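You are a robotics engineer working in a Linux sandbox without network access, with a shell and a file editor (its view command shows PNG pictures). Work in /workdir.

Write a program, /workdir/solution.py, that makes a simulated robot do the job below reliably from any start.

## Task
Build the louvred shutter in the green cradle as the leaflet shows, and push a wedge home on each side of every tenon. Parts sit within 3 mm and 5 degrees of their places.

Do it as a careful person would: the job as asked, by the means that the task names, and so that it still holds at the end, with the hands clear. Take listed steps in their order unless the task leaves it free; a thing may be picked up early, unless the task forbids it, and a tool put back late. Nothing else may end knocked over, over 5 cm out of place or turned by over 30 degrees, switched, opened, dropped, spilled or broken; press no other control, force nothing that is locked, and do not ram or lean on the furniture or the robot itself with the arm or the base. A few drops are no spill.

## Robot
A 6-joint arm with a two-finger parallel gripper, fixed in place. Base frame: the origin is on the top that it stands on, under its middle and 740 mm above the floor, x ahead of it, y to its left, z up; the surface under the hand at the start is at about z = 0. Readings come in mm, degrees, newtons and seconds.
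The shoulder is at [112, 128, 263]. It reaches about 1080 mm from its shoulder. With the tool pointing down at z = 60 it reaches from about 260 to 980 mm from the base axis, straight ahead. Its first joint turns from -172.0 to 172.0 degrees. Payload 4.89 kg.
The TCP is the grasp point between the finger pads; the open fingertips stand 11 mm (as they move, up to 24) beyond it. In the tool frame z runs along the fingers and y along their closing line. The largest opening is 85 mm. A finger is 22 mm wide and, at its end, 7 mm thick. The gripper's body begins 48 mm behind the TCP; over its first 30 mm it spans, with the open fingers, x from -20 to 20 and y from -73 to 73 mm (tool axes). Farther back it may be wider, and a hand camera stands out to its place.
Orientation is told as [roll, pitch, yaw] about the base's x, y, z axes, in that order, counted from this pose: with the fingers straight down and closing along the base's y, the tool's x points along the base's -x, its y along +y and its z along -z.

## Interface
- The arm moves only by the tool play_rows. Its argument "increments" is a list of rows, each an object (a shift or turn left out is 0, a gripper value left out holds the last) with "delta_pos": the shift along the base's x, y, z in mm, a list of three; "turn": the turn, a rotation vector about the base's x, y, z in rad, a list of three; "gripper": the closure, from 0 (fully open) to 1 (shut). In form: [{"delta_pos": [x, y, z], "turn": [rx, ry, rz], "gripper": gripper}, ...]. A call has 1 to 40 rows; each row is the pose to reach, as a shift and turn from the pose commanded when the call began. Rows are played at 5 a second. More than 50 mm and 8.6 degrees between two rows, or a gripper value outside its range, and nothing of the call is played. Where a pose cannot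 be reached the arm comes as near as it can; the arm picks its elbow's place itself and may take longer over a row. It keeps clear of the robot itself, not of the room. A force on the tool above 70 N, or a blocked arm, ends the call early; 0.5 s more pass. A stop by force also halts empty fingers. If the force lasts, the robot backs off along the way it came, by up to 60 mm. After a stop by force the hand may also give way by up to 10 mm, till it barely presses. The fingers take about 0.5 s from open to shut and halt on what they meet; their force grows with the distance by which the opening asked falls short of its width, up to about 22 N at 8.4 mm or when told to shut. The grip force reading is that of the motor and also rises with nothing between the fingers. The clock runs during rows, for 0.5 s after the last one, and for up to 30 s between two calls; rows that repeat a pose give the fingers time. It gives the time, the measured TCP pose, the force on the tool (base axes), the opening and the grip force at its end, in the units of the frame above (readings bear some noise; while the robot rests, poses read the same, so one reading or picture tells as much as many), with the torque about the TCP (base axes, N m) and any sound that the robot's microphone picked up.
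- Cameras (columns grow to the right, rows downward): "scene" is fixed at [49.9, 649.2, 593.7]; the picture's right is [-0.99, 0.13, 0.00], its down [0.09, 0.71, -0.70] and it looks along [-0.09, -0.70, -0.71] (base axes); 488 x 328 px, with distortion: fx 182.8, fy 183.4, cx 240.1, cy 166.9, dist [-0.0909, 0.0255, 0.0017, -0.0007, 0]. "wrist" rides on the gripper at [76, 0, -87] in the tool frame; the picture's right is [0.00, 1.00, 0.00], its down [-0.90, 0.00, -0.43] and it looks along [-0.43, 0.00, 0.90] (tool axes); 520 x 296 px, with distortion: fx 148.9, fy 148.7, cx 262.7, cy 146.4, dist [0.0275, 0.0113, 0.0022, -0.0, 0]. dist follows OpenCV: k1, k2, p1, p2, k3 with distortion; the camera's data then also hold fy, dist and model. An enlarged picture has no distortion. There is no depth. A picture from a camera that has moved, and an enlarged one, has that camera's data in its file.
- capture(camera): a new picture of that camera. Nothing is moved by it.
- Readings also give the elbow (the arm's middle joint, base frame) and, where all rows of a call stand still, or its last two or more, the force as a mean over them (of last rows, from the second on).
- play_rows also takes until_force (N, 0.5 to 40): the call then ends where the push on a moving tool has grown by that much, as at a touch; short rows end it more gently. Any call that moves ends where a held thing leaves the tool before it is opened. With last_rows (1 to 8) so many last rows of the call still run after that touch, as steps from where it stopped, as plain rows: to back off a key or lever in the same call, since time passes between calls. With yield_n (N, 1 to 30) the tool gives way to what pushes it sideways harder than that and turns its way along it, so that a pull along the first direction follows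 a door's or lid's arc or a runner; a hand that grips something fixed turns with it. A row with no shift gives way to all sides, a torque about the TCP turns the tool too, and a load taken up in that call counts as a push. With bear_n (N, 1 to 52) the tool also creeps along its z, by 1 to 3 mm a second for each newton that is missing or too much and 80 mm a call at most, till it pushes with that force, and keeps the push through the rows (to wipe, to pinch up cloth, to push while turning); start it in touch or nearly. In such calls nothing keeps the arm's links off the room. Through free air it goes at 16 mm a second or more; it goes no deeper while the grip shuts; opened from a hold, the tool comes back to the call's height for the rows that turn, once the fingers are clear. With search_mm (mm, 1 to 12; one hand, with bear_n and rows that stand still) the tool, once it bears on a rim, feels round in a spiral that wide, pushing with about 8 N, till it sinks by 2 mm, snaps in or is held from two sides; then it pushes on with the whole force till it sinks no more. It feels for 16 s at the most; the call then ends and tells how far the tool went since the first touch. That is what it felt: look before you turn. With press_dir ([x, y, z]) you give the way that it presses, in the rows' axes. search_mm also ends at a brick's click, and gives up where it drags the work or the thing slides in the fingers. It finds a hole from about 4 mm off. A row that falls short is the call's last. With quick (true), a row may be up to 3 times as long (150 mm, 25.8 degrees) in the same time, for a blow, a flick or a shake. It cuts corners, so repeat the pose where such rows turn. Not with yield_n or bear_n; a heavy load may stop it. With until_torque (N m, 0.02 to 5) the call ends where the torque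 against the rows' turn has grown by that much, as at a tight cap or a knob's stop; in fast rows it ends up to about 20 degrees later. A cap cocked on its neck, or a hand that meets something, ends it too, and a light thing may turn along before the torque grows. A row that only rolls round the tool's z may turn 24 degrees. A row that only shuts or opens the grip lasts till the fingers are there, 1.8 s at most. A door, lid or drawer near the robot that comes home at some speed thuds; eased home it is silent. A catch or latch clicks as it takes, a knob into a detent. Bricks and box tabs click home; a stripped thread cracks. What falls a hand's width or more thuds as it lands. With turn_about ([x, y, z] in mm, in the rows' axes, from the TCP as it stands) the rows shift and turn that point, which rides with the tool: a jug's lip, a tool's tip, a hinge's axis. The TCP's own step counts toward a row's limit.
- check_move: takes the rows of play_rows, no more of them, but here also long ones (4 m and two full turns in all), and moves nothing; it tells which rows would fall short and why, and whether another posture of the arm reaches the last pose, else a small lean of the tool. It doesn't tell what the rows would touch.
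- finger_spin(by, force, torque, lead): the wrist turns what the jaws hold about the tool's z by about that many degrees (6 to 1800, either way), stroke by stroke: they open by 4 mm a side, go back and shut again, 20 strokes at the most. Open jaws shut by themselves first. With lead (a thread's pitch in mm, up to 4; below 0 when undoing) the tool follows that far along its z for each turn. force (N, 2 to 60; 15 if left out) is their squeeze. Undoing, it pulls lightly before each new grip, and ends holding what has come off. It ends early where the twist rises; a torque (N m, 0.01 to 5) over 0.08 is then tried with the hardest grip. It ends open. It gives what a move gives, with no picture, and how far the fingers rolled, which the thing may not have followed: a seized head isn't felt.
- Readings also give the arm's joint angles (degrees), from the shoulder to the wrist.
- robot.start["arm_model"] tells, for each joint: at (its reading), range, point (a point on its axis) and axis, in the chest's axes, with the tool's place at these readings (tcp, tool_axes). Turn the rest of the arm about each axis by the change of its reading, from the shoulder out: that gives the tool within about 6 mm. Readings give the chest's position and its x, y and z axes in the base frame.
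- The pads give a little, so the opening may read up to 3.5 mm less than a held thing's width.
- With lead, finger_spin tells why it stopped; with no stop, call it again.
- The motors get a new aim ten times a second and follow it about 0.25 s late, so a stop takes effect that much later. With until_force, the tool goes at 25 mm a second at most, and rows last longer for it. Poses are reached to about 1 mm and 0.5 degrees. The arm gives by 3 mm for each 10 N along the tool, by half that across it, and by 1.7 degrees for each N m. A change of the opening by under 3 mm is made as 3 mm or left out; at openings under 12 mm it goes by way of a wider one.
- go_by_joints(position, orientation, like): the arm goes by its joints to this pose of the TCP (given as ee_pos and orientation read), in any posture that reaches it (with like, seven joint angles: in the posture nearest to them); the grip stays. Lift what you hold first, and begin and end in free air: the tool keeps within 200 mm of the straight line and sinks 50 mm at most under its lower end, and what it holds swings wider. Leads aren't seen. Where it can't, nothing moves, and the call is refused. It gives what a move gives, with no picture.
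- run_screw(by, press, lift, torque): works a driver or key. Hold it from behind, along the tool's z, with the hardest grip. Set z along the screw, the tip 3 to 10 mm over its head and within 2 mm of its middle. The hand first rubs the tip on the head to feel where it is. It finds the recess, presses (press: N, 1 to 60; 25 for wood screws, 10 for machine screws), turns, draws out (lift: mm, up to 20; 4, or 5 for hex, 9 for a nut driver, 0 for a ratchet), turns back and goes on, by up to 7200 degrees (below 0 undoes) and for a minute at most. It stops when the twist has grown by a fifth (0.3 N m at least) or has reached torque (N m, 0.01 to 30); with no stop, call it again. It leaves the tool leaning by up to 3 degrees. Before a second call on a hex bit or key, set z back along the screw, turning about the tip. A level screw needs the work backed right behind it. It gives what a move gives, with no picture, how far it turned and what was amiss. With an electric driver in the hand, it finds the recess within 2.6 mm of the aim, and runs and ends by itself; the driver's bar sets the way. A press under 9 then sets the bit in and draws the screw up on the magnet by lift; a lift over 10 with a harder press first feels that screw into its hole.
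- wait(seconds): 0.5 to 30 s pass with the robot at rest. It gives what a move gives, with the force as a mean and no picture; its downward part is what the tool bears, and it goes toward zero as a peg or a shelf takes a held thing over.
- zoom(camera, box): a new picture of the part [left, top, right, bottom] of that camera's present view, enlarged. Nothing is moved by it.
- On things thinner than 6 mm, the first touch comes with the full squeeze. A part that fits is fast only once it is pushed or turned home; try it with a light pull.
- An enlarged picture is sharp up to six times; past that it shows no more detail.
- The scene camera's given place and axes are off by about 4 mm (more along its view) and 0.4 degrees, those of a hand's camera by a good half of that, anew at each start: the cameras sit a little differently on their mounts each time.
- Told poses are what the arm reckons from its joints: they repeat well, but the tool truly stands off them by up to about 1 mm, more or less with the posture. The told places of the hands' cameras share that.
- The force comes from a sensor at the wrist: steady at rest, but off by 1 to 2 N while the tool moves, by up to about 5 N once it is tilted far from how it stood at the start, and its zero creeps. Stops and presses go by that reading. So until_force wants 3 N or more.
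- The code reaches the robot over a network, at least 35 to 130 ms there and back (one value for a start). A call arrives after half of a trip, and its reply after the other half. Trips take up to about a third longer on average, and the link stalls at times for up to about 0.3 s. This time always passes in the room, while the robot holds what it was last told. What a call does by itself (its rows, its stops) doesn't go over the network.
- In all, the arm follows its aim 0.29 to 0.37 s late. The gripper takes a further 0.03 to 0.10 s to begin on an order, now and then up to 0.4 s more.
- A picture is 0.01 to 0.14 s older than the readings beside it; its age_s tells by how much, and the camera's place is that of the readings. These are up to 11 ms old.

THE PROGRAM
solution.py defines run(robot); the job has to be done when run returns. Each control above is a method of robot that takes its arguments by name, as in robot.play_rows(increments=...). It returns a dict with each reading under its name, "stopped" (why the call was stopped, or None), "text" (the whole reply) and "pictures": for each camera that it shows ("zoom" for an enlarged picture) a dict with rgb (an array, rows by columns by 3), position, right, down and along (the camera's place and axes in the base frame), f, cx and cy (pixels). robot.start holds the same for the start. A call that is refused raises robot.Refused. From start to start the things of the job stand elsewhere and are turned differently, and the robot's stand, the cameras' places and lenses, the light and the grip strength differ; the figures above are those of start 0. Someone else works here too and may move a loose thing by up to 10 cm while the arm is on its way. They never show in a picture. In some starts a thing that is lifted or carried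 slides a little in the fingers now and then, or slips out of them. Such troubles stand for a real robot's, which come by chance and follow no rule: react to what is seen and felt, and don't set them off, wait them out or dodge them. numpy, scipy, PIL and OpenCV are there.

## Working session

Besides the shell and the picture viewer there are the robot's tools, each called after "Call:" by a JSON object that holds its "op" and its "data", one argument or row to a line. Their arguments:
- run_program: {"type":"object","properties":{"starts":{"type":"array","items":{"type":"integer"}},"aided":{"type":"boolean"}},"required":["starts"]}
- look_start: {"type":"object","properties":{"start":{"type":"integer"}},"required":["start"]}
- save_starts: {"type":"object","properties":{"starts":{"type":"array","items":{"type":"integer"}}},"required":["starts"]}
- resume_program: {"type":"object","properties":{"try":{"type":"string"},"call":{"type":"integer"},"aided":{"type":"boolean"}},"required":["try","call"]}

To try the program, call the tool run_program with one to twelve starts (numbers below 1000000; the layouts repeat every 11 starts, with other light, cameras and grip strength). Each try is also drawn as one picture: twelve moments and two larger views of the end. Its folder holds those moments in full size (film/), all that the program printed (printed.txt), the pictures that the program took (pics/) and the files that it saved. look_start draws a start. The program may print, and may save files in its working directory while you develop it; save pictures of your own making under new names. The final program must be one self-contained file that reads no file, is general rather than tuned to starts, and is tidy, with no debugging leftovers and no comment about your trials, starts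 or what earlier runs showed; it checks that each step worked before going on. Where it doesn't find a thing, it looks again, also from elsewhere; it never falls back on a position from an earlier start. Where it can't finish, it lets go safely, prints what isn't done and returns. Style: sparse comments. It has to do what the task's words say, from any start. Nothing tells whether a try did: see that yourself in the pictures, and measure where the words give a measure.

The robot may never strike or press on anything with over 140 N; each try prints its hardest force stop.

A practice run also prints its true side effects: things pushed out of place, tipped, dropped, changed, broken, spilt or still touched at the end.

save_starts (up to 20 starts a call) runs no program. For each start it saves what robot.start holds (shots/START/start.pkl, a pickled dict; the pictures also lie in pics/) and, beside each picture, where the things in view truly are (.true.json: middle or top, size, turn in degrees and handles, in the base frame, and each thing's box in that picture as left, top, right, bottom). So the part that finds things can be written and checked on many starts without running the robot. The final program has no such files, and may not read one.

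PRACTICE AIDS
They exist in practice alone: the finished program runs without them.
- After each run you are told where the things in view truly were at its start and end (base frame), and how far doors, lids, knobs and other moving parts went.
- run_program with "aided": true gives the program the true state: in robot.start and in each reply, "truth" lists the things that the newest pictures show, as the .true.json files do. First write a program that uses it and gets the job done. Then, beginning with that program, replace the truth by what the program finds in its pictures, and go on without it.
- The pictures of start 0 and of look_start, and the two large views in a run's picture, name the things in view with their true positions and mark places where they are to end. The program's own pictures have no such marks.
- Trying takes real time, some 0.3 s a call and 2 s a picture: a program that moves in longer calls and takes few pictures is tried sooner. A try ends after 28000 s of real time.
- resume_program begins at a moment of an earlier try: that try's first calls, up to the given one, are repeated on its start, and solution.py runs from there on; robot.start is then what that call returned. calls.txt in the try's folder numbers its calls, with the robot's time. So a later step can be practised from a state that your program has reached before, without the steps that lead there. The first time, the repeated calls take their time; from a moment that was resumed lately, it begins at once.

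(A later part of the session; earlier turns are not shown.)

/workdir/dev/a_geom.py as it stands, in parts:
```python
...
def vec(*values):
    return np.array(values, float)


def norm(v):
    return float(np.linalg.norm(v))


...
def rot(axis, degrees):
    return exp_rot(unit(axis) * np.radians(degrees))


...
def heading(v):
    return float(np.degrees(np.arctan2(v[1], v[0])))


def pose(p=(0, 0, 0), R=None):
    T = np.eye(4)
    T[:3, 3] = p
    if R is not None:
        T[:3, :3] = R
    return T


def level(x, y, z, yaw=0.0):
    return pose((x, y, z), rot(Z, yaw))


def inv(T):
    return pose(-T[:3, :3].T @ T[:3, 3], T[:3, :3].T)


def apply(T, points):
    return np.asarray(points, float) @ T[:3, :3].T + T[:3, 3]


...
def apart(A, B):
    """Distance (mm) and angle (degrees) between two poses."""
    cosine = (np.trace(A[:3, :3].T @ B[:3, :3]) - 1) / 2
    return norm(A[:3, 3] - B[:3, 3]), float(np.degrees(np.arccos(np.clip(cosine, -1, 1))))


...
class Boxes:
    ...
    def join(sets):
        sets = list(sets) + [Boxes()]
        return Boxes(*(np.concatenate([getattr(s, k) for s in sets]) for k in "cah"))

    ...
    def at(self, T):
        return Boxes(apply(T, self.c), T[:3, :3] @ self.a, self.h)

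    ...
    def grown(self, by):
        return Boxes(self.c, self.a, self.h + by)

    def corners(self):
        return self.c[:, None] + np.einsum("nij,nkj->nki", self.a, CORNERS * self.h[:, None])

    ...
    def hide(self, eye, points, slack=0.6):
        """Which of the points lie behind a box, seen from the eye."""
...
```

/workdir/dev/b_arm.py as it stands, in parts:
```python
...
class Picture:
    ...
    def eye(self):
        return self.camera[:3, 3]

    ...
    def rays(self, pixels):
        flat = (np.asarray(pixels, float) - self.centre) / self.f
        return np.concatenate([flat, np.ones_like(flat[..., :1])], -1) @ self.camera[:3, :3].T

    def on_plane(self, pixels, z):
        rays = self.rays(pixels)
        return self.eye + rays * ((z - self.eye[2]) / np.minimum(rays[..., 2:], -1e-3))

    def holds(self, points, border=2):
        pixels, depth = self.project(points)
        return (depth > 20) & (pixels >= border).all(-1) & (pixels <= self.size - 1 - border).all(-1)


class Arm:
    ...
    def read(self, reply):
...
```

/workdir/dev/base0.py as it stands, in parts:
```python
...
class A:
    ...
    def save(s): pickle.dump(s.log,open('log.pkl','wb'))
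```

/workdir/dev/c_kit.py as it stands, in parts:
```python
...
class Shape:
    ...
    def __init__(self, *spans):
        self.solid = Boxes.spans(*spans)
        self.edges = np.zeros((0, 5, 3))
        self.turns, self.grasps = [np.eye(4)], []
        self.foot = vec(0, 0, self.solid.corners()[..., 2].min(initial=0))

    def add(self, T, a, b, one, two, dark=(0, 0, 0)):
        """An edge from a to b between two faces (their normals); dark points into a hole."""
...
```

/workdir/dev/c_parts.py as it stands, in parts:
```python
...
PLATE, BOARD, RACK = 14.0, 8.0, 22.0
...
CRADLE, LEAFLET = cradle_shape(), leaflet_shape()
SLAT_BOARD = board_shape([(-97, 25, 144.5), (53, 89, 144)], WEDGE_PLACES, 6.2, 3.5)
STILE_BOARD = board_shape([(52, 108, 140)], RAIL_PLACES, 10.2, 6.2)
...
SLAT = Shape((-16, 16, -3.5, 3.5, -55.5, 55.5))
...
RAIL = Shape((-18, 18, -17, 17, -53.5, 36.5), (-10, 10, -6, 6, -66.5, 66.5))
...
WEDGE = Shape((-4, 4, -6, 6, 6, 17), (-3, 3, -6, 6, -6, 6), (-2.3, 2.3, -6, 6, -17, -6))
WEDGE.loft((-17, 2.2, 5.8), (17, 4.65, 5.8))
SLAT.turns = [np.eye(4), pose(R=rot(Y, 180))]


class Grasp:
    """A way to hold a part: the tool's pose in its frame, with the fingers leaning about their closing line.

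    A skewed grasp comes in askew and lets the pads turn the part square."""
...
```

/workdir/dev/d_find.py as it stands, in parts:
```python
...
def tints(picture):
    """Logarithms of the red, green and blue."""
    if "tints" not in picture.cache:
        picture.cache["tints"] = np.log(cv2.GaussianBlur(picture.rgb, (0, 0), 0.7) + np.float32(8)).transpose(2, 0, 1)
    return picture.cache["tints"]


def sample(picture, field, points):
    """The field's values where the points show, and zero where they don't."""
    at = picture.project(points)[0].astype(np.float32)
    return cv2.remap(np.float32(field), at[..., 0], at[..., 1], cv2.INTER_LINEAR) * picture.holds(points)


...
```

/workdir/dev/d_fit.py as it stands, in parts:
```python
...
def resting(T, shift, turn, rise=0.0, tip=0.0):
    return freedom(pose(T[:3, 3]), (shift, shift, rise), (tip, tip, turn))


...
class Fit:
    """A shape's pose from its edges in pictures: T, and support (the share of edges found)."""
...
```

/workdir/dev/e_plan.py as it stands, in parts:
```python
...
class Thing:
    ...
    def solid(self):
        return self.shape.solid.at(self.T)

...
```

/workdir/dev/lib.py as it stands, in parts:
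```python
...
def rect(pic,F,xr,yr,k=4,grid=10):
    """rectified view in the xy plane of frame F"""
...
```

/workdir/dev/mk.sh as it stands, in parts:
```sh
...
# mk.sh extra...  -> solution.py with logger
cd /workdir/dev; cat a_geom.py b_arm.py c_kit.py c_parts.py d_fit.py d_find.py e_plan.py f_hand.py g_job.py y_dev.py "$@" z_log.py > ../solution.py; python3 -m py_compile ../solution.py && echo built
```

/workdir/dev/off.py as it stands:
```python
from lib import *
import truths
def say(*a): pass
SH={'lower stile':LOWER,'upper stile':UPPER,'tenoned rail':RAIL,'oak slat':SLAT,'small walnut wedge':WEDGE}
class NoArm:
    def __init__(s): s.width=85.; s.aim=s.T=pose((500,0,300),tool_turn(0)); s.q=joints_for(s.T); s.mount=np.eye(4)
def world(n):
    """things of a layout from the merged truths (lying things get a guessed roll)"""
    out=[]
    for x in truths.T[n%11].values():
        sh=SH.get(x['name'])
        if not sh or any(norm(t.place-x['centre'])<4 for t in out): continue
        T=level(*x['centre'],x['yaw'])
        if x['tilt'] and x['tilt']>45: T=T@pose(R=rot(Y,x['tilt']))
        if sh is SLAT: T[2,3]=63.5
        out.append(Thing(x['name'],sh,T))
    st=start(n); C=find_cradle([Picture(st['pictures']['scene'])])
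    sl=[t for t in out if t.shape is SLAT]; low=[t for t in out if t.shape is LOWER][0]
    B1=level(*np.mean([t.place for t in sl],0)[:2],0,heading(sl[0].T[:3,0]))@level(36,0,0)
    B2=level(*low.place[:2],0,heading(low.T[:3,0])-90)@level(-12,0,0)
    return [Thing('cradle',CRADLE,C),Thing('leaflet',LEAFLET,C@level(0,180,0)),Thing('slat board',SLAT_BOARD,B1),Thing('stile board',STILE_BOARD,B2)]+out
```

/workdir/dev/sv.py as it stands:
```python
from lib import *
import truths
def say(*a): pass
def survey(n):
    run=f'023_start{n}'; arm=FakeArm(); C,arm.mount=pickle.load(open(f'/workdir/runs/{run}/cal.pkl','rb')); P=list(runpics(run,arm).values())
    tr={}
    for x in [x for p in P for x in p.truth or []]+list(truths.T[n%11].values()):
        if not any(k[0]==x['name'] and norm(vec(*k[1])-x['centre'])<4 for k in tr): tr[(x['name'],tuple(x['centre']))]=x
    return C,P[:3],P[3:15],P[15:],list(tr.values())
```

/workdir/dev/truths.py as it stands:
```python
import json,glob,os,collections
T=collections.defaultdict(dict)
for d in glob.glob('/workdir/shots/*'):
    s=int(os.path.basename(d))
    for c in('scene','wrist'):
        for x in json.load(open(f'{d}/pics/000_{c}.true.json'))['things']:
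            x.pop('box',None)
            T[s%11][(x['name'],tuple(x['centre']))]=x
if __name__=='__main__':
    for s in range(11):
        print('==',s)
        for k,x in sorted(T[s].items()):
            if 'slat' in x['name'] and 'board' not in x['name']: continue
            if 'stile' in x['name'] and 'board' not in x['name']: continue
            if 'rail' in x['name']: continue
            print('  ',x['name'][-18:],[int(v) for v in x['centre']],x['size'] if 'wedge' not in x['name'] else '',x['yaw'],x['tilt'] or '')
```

View /workdir/pics/m.png

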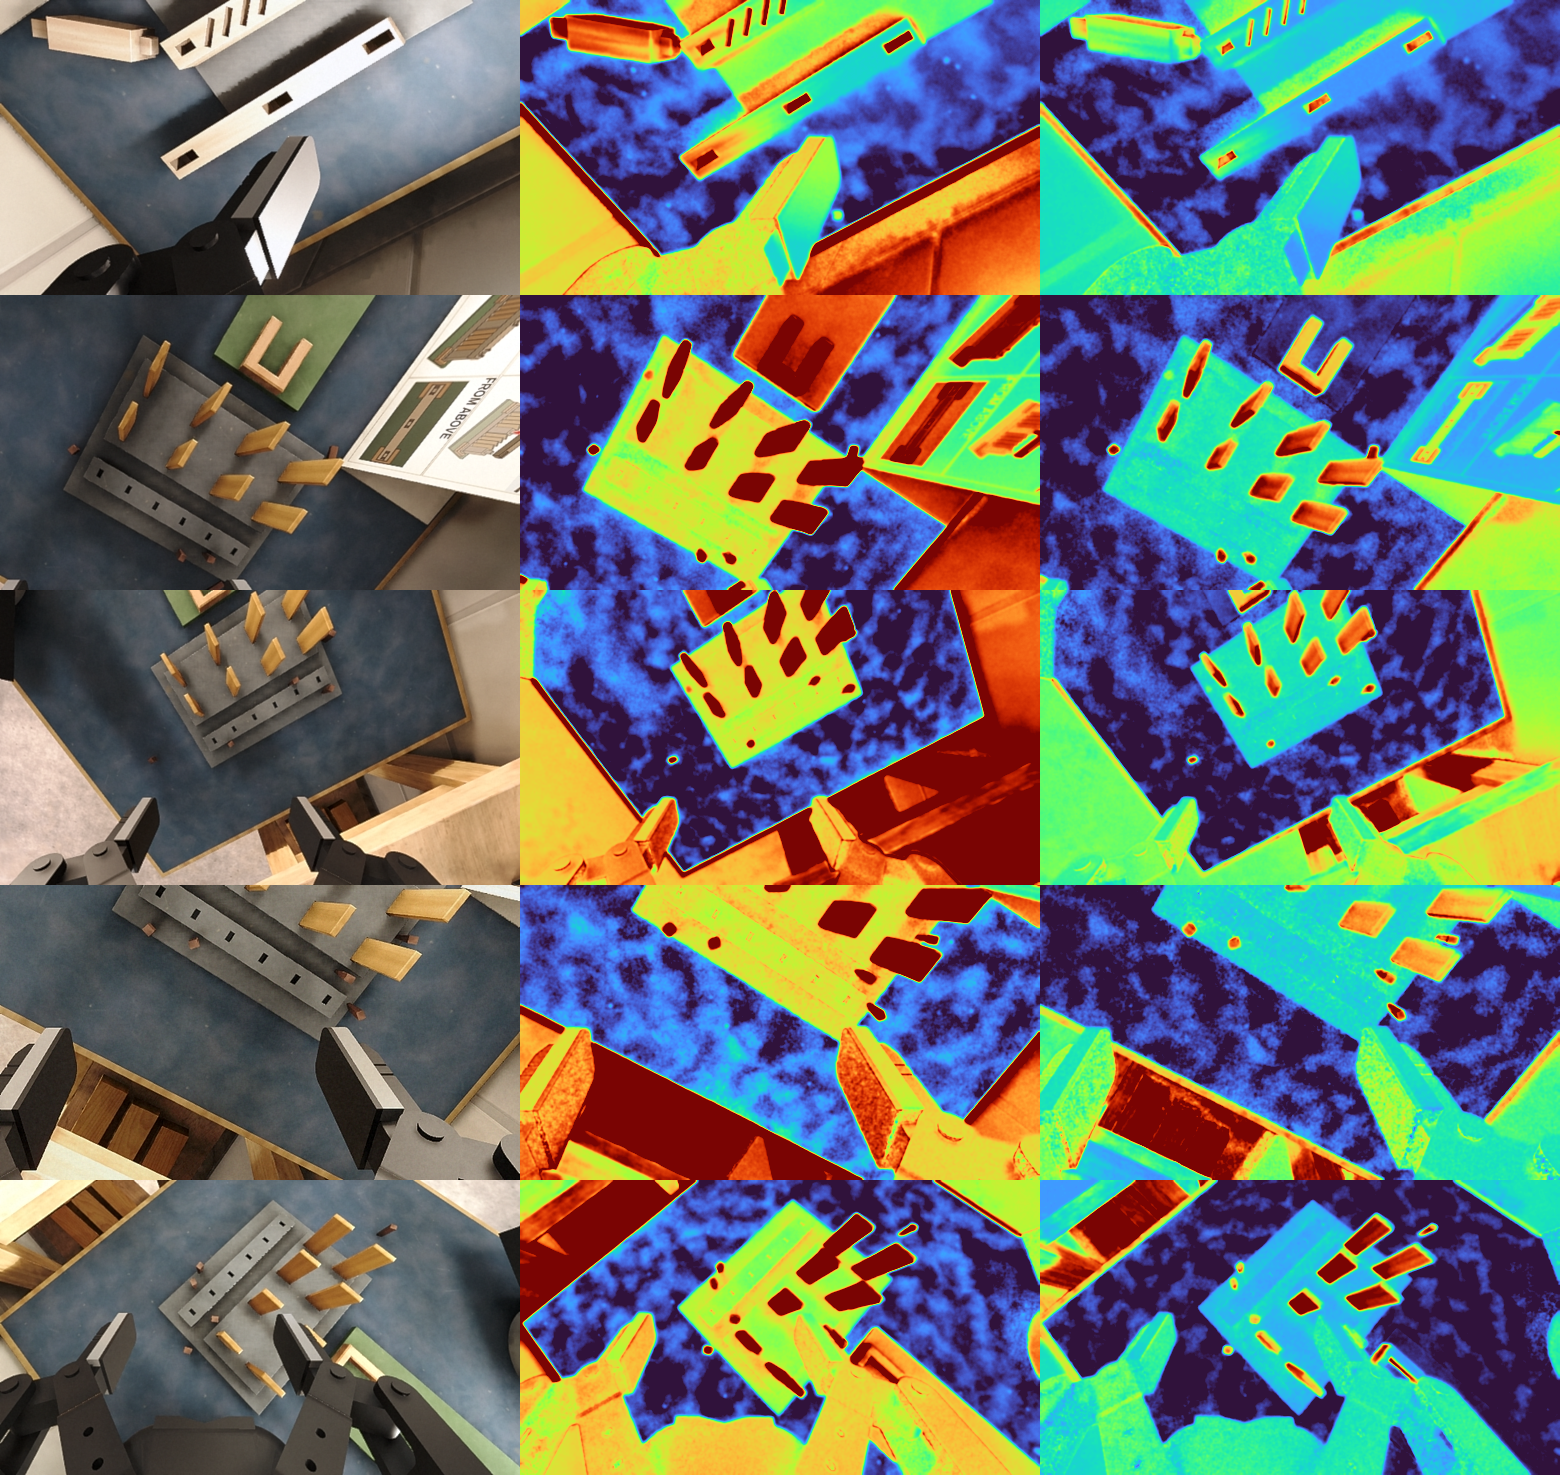

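```bash
cd /workdir/dev; python3 - <<'E'
s=open('d_find.py').read()
s+='''

def hue(picture, shape, cast):
    """How much each pixel looks like the shape's stuff, from -1 to 1; cast is the table's red over blue."""
    r, g, b = tints(picture)
    warm = r - b - cast
    if shape is WEDGE:
        size = int(picture.f * 12 / norm(picture.on_plane(picture.size / 2, 20) - picture.eye)) * 2 + 5
        red = cv2.GaussianBlur(r - g, (0, 0), 0.8)
        ground = cv2.morphologyEx(cv2.GaussianBlur(red, (0, 0), 2), cv2.MORPH_OPEN, np.ones((size, size)))
        field = np.minimum(red - ground - 0.11, red - cast / 3 - 0.2) / 0.06
    elif shape is SLAT:
        field = (warm - 0.65) / 0.12
    elif shape in BOARDS:
        field = (warm - 0.09) / 0.05
    else:
        field = np.maximum((warm * np.exp(r) - 48) / 14, (np.exp(g) - 236) / 12)
    return np.clip(field, -1, 1)


def covered(picture, boxes):
    """The pixels that the boxes take up."""
    u, v = np.meshgrid(*[np.arange(1.5, n, 4) for n in picture.size])
    far = picture.eye + 3000 * picture.rays(np.dstack([u, v])).reshape(-1, 3)
    mask = np.float32(boxes.hide(picture.eye, far).reshape(u.shape))
    return cv2.resize(mask, None, fx=4, fy=4) > 0.2


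class Hunt:
    """Looks for poses in which a shape's stuff shows inside it, and not around it, in all of the pictures."""

    def __init__(self, shape, pictures, cast, known, allowed):
        self.shape, self.pictures, self.allowed = shape, pictures, allowed
        self.random = random = np.random.default_rng(2)
        self.fields = [np.float32(hue(p, shape, cast) * ~covered(p, known.grown(2) + p.hand.grown(3) + p.body))
                       for p in pictures]
        boxes = shape.solid[:1] if shape in BOARDS else shape.solid
        corners, self.margin = boxes.corners(), 3 + boxes.h.max() / 25
        self.reach = np.linalg.norm(corners, axis=2).max()
        which = random.integers(len(boxes.c), size=300)
        spread = random.uniform(-1, 1, (300, 3))
        self.inner = np.vstack([*boxes.grown(-0.8).corners(), (boxes.c[which] + 0.9 * spread * boxes.h[which])[:50]])
        spread[np.arange(300), random.integers(3, size=300)] *= 1e6
        outer = boxes.c[which] + np.clip(spread, -1, 1) * (boxes.h[which] + self.margin)
        clear = (np.abs(outer[:, None] - boxes.c) - boxes.h).max(2).min(1) > 0.9 * self.margin
        self.outer = outer[clear & ((np.abs(spread[:, 2]) < 1) | (boxes.h[:, 2].max() > 30))][:60]

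    def scores(self, poses):
        points = np.vstack([self.inner, self.outer]) @ poses[:, :3, :3].transpose(0, 2, 1) + poses[:, None, :3, 3]
        total, count, least = np.zeros(points.shape[:2]), np.zeros(points.shape[:2]), np.ones(points.shape[:2])
        for picture, field in zip(self.pictures, self.fields):
            near = picture.holds(poses[:, :3, 3], -picture.f * self.reach / 250)
            if near.any():
                values = sample(picture, field, points[near])
                total[near] += values
                count[near] += values != 0
                least[near] = np.where(values != 0, np.minimum(least[near], values), least[near])
        n = len(self.inner)
        inside = (total / (count + 0.5))[:, :n].mean(1)
        return inside - 0.8 * (np.maximum(least, 0) * (count > 0))[:, n:].mean(1) - 2 * ~self.allowed(poses[:, :3, 3])

    def seeds(self, count):
        """Resting poses that touch pixels of the right colour."""
        random, poses = self.random, []
        rests = np.array([[level(0, 0, 0, yaw) @ T for yaw in range(0, 360, 5)] for T in self.shape.rests]).reshape(-1, 4, 4)
        for picture, field in zip(self.pictures, self.fields):
            pixels = np.argwhere(field > 0.2)[:, ::-1]
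            pixels = pixels[self.allowed(picture.on_plane(pixels, 20), 40 + self.reach / 2)]
            if len(pixels):
                n = min(count, 8 * len(pixels))
                T = rests[random.integers(len(rests), size=n)]
                T[:, 2, 3] += BOARD * random.integers(2, size=n) * (self.shape not in BOARDS)
                p = np.einsum("nij,nj->ni", T[:, :3, :3], self.inner[random.integers(len(self.inner), size=n)]) + T[:, :3, 3]
                T[:, :3, 3] += picture.on_plane(pixels[random.integers(len(pixels), size=n)], p[:, 2:]) - p
                poses.append(T)
        return np.concatenate(poses + [np.zeros((0, 4, 4))])

    def best(self):
        """The best score and its pose."""
        poses, free = self.seeds(4000 // len(self.pictures)), self.shape not in BOARDS
        if not len(poses):
            return -1.0, None
        for size, keep in zip(0.65 ** np.arange(8), (60, 40, 30, 20, 12, 8, 6, 6)):
            kept = []
            for T in poses[np.argsort(-self.scores(poses))[:400]]:
                if len(kept) < keep and all(np.abs((T - K)[:3] * (*[self.reach] * 3, 1)).max() > size * self.reach / 4 for K in kept):
                    kept.append(T)
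            poses = np.repeat(kept, 20, 0)
            steps = size * self.random.normal(size=(len(poses), 6)) * (np.arange(len(poses)) % 20 > 0)[:, None]
            steps *= self.random.random(steps.shape) < 0.6
            poses[:, :3, :3] = Rotation.from_rotvec(steps[:, :3] * (0.05 * free, 0.05 * free, 0.25)).as_matrix() @ poses[:, :3, :3]
            poses[:, :3, 3] += steps[:, 3:] * (self.reach / 5, self.reach / 5, 4 * free)
        scores = self.scores(poses)
        return scores.max(), poses[scores.argmax()]

    def strike(self, T):
        """Takes the shape at this pose out of the pictures."""
        for picture, field in zip(self.pictures, self.fields):
            field[covered(picture, self.shape.solid.grown(self.margin).at(T))] = 0
'''
open('d_find.py','w').write(s)
s=open('c_kit.py').read()
s=s.replace('''        self.foot = vec(0, 0, self.solid.corners()[..., 2].min(initial=0))
''','''        self.foot = vec(0, 0, self.solid.corners()[..., 2].min(initial=0))
        self.rests = [pose(-self.foot)]
''')
open('c_kit.py','w').write(s)
s=open('c_parts.py').read()
s=s.replace('''SLAT.turns = [np.eye(4), pose(R=rot(Y, 180))]
''','''SLAT.turns = [np.eye(4), pose(R=rot(Y, 180))]
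SLAT.rests += [pose(3.5 * Z, rot(X, 90))]
RAIL.rests += [pose(17 * Z, rot(X, 90)), pose(18 * Z, rot(Y, 90))]
WEDGE.rests += [pose(5.8 * Z, rot(X, 90)), pose(3.4 * Z, rot(Y, 86))]
BOARDS = (SLAT_BOARD, STILE_BOARD)
''')
open('c_parts.py','w').write(s)
E
cat > t28.py <<'E'
from sv import *
from off import world
import time
from multiprocessing import Pool
def one(n):
    C,cal,W,S,tr=survey(n); w=world(n); P=W+S; out=[]; t0=time.time()
    g=apply(C,np.array([[(x,y,0) for x in range(-600,600,20) for y in range(-380,150,20)]],float))
    v=np.concatenate([sample(p,tints(p)[0]-tints(p)[2],g)[0][p.holds(g)[0]] for p in P]); cast=np.percentile(v,35)
    known=CRADLE.solid.at(C)+LEAFLET.solid.at(C@level(0,180,0))
    def allowed(p,m=0): return (np.abs(apply(inv(C),p)[...,:2]-(0,-15))<(610+m,370+m)).all(-1)
    h=Hunt(SLAT_BOARD,P,cast,known,allowed)
    for k in range(3):
        s,T=h.best(); h.strike(T); b=min(w[2:4],key=lambda t:norm(t.place-T[:3,3])); d=inv(b.T)@T
        fits=[(Fit(sh,T@level(0,0,0,f),P,resting(T,5,2),known),sh,f) for sh in BOARDS for f in (0,180)] if k<2 else []
        out.append(f"{s:.2f} {d[:2,3].round()} {(heading(d[:3,0])+90)%180-90:.0f} "+' '.join(f"{f.support:.2f}"+('*' if sh is b.shape and apart(f.T,b.T)[1]<20 else '') for f,sh,_ in fits))
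    return f"{n} {cast:.2f} "+' | '.join(out)+f' {time.time()-t0:.0f}s'
cv2.setNumThreads(1)
for l in Pool(os.cpu_count()).map(one,range(11,22)): print(l)
E
nproc; OMP_NUM_THREADS=1 python3 t28.py
```

```text
2multiprocessing.pool.RemoteTraceback: 
"""
Traceback (most recent call last):
  File "/workdir/dev/t28.py", line 11, in one
    h=Hunt(SLAT_BOARD,P,cast,known,allowed)
  File "/workdir/dev/d_find.py", line 77, in __init__
    self.fields = [np.float32(hue(p, shape, cast) * ~covered(p, known.grown(2) + p.hand.grown(3) + p.body))
                              ~~~~~~~~~~~~~~~~~~~~^~~~~~~~~~~~~~~~~~~~~~~~~~~~~~~~~~~~~~~~~~~~~~~~~~~~~~~~
ValueError: operands could not be broadcast together with shapes (295,520) (296,520) 
"""

The above exception was the direct cause of the following exception:

Traceback (most recent call last):
  File "/workdir/dev/t28.py", line 18, in <module>
    for l in Pool(os.cpu_count()).map(one,range(11,22)): print(l)
             ~~~~~~~~~~~~~~~~~~~~~~~~^^^^^^^^^^^^^^^^^^
ValueError: operands could not be broadcast together with shapes (295,520) (296,520) 
```

```bash
cd /workdir/dev; python3 - <<'E'
s=open('d_find.py').read()
s=s.replace("np.arange(1.5, n, 4) for n in picture.size])","(np.arange(n // 4) + 0.5) * n / (n // 4) - 0.5 for n in picture.size])")
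s=s.replace("cv2.resize(mask, None, fx=4, fy=4) > 0.2","cv2.resize(mask, picture.rgb.shape[1::-1]) > 0.2")
open('d_find.py','w').write(s)
E
OMP_NUM_THREADS=1 python3 t28.py 2>&1 | tail -12
```

```text
11 -0.09 0.85 [4. 8.] -1 0.77* 0.52 0.53 0.53 | 0.84 [25.  2.] 0 0.38 0.35 0.59* 0.37 | 0.12 [-41. 359.] -63  8s
12 -0.08 0.85 [3. 5.] -0 0.71* 0.45 0.50 0.46 | 0.76 [27.  6.] -1 0.38 0.38 0.45 0.59* | 0.17 [  9. 356.] 40  9s
13 -0.16 0.87 [4. 6.] -1 0.74* 0.50 0.49 0.51 | 0.87 [30.  5.] -1 0.36 0.33 0.50* 0.37 | 0.22 [-43.  43.] -28  7s
14 -0.12 0.90 [24.  1.] -0 0.38 0.38 0.42 0.62* | 0.82 [-0.  1.] -0 0.75* 0.50 0.50 0.51 | 0.10 [204. 379.] -70  8s
15 -0.12 0.92 [-2.  0.] 0 0.45 0.67* 0.46 0.49 | 0.84 [24. -0.] -0 0.43 0.40 0.44 0.54* | 0.28 [ 85. 381.] 32  10s
16 -0.17 0.84 [0. 1.] 0 0.50 0.76* 0.52 0.51 | 0.78 [28.  4.] -1 0.35 0.36 0.36 0.52* | 0.18 [  4. -47.] 75  7s
17 -0.13 0.85 [31. -2.] -2 0.39 0.37 0.53* 0.43 | 0.81 [1. 2.] -0 0.73* 0.47 0.52 0.48 | 0.26 [-149.  336.] 11  9s
18 -0.09 0.86 [-2. -2.] -0 0.51 0.74* 0.51 0.53 | 0.79 [25. -1.] 0 0.43 0.45 0.64* 0.49 | 0.21 [ 16. 386.] 40  9s
19 -0.15 0.90 [23.  1.] 0 0.36 0.36 0.53* 0.34 | 0.84 [-4.  8.] 1 0.76* 0.51 0.50 0.51 | 0.14 [ 13. 110.] 6  8s
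20 -0.10 0.85 [-1.  1.] -0 0.75* 0.50 0.51 0.51 | 0.78 [26.  0.] -0 0.35 0.36 0.39 0.59* | 0.07 [108.   0.] 42  7s
21 -0.13 0.88 [31. -1.] -0 0.44 0.47 0.58* 0.47 | 0.85 [-1.  3.] 0 0.52 0.75* 0.52 0.54 | 0.19 [227. 336.] 6  9s
```

```bash
cd /workdir/dev; cat > t29.py <<'E'
from sv import *
from off import world
ims=[]
for n in (12,14):
    C,cal,W,S,tr=survey(n); w=world(n); B=w[3].T
    print([(x['name'],apply(inv(B),x['centre']).round(),x['size'],x['yaw']) for x in tr if 'board' in x['name'] or 'rack' in x['name']])
    ims.append(np.max([rect(p,B@pose((0,0,8)),(-160,200),(-200,200),1.6,10) for p in W[:4]],0))
Image.fromarray(np.hstack(ims)).save('/workdir/pics/m.png')
E
python3 t29.py
```

```text
[]
[('stile parts board', array([24., -0., 11.]), [250.0, 330.0, 22.0], -54.0)]
```

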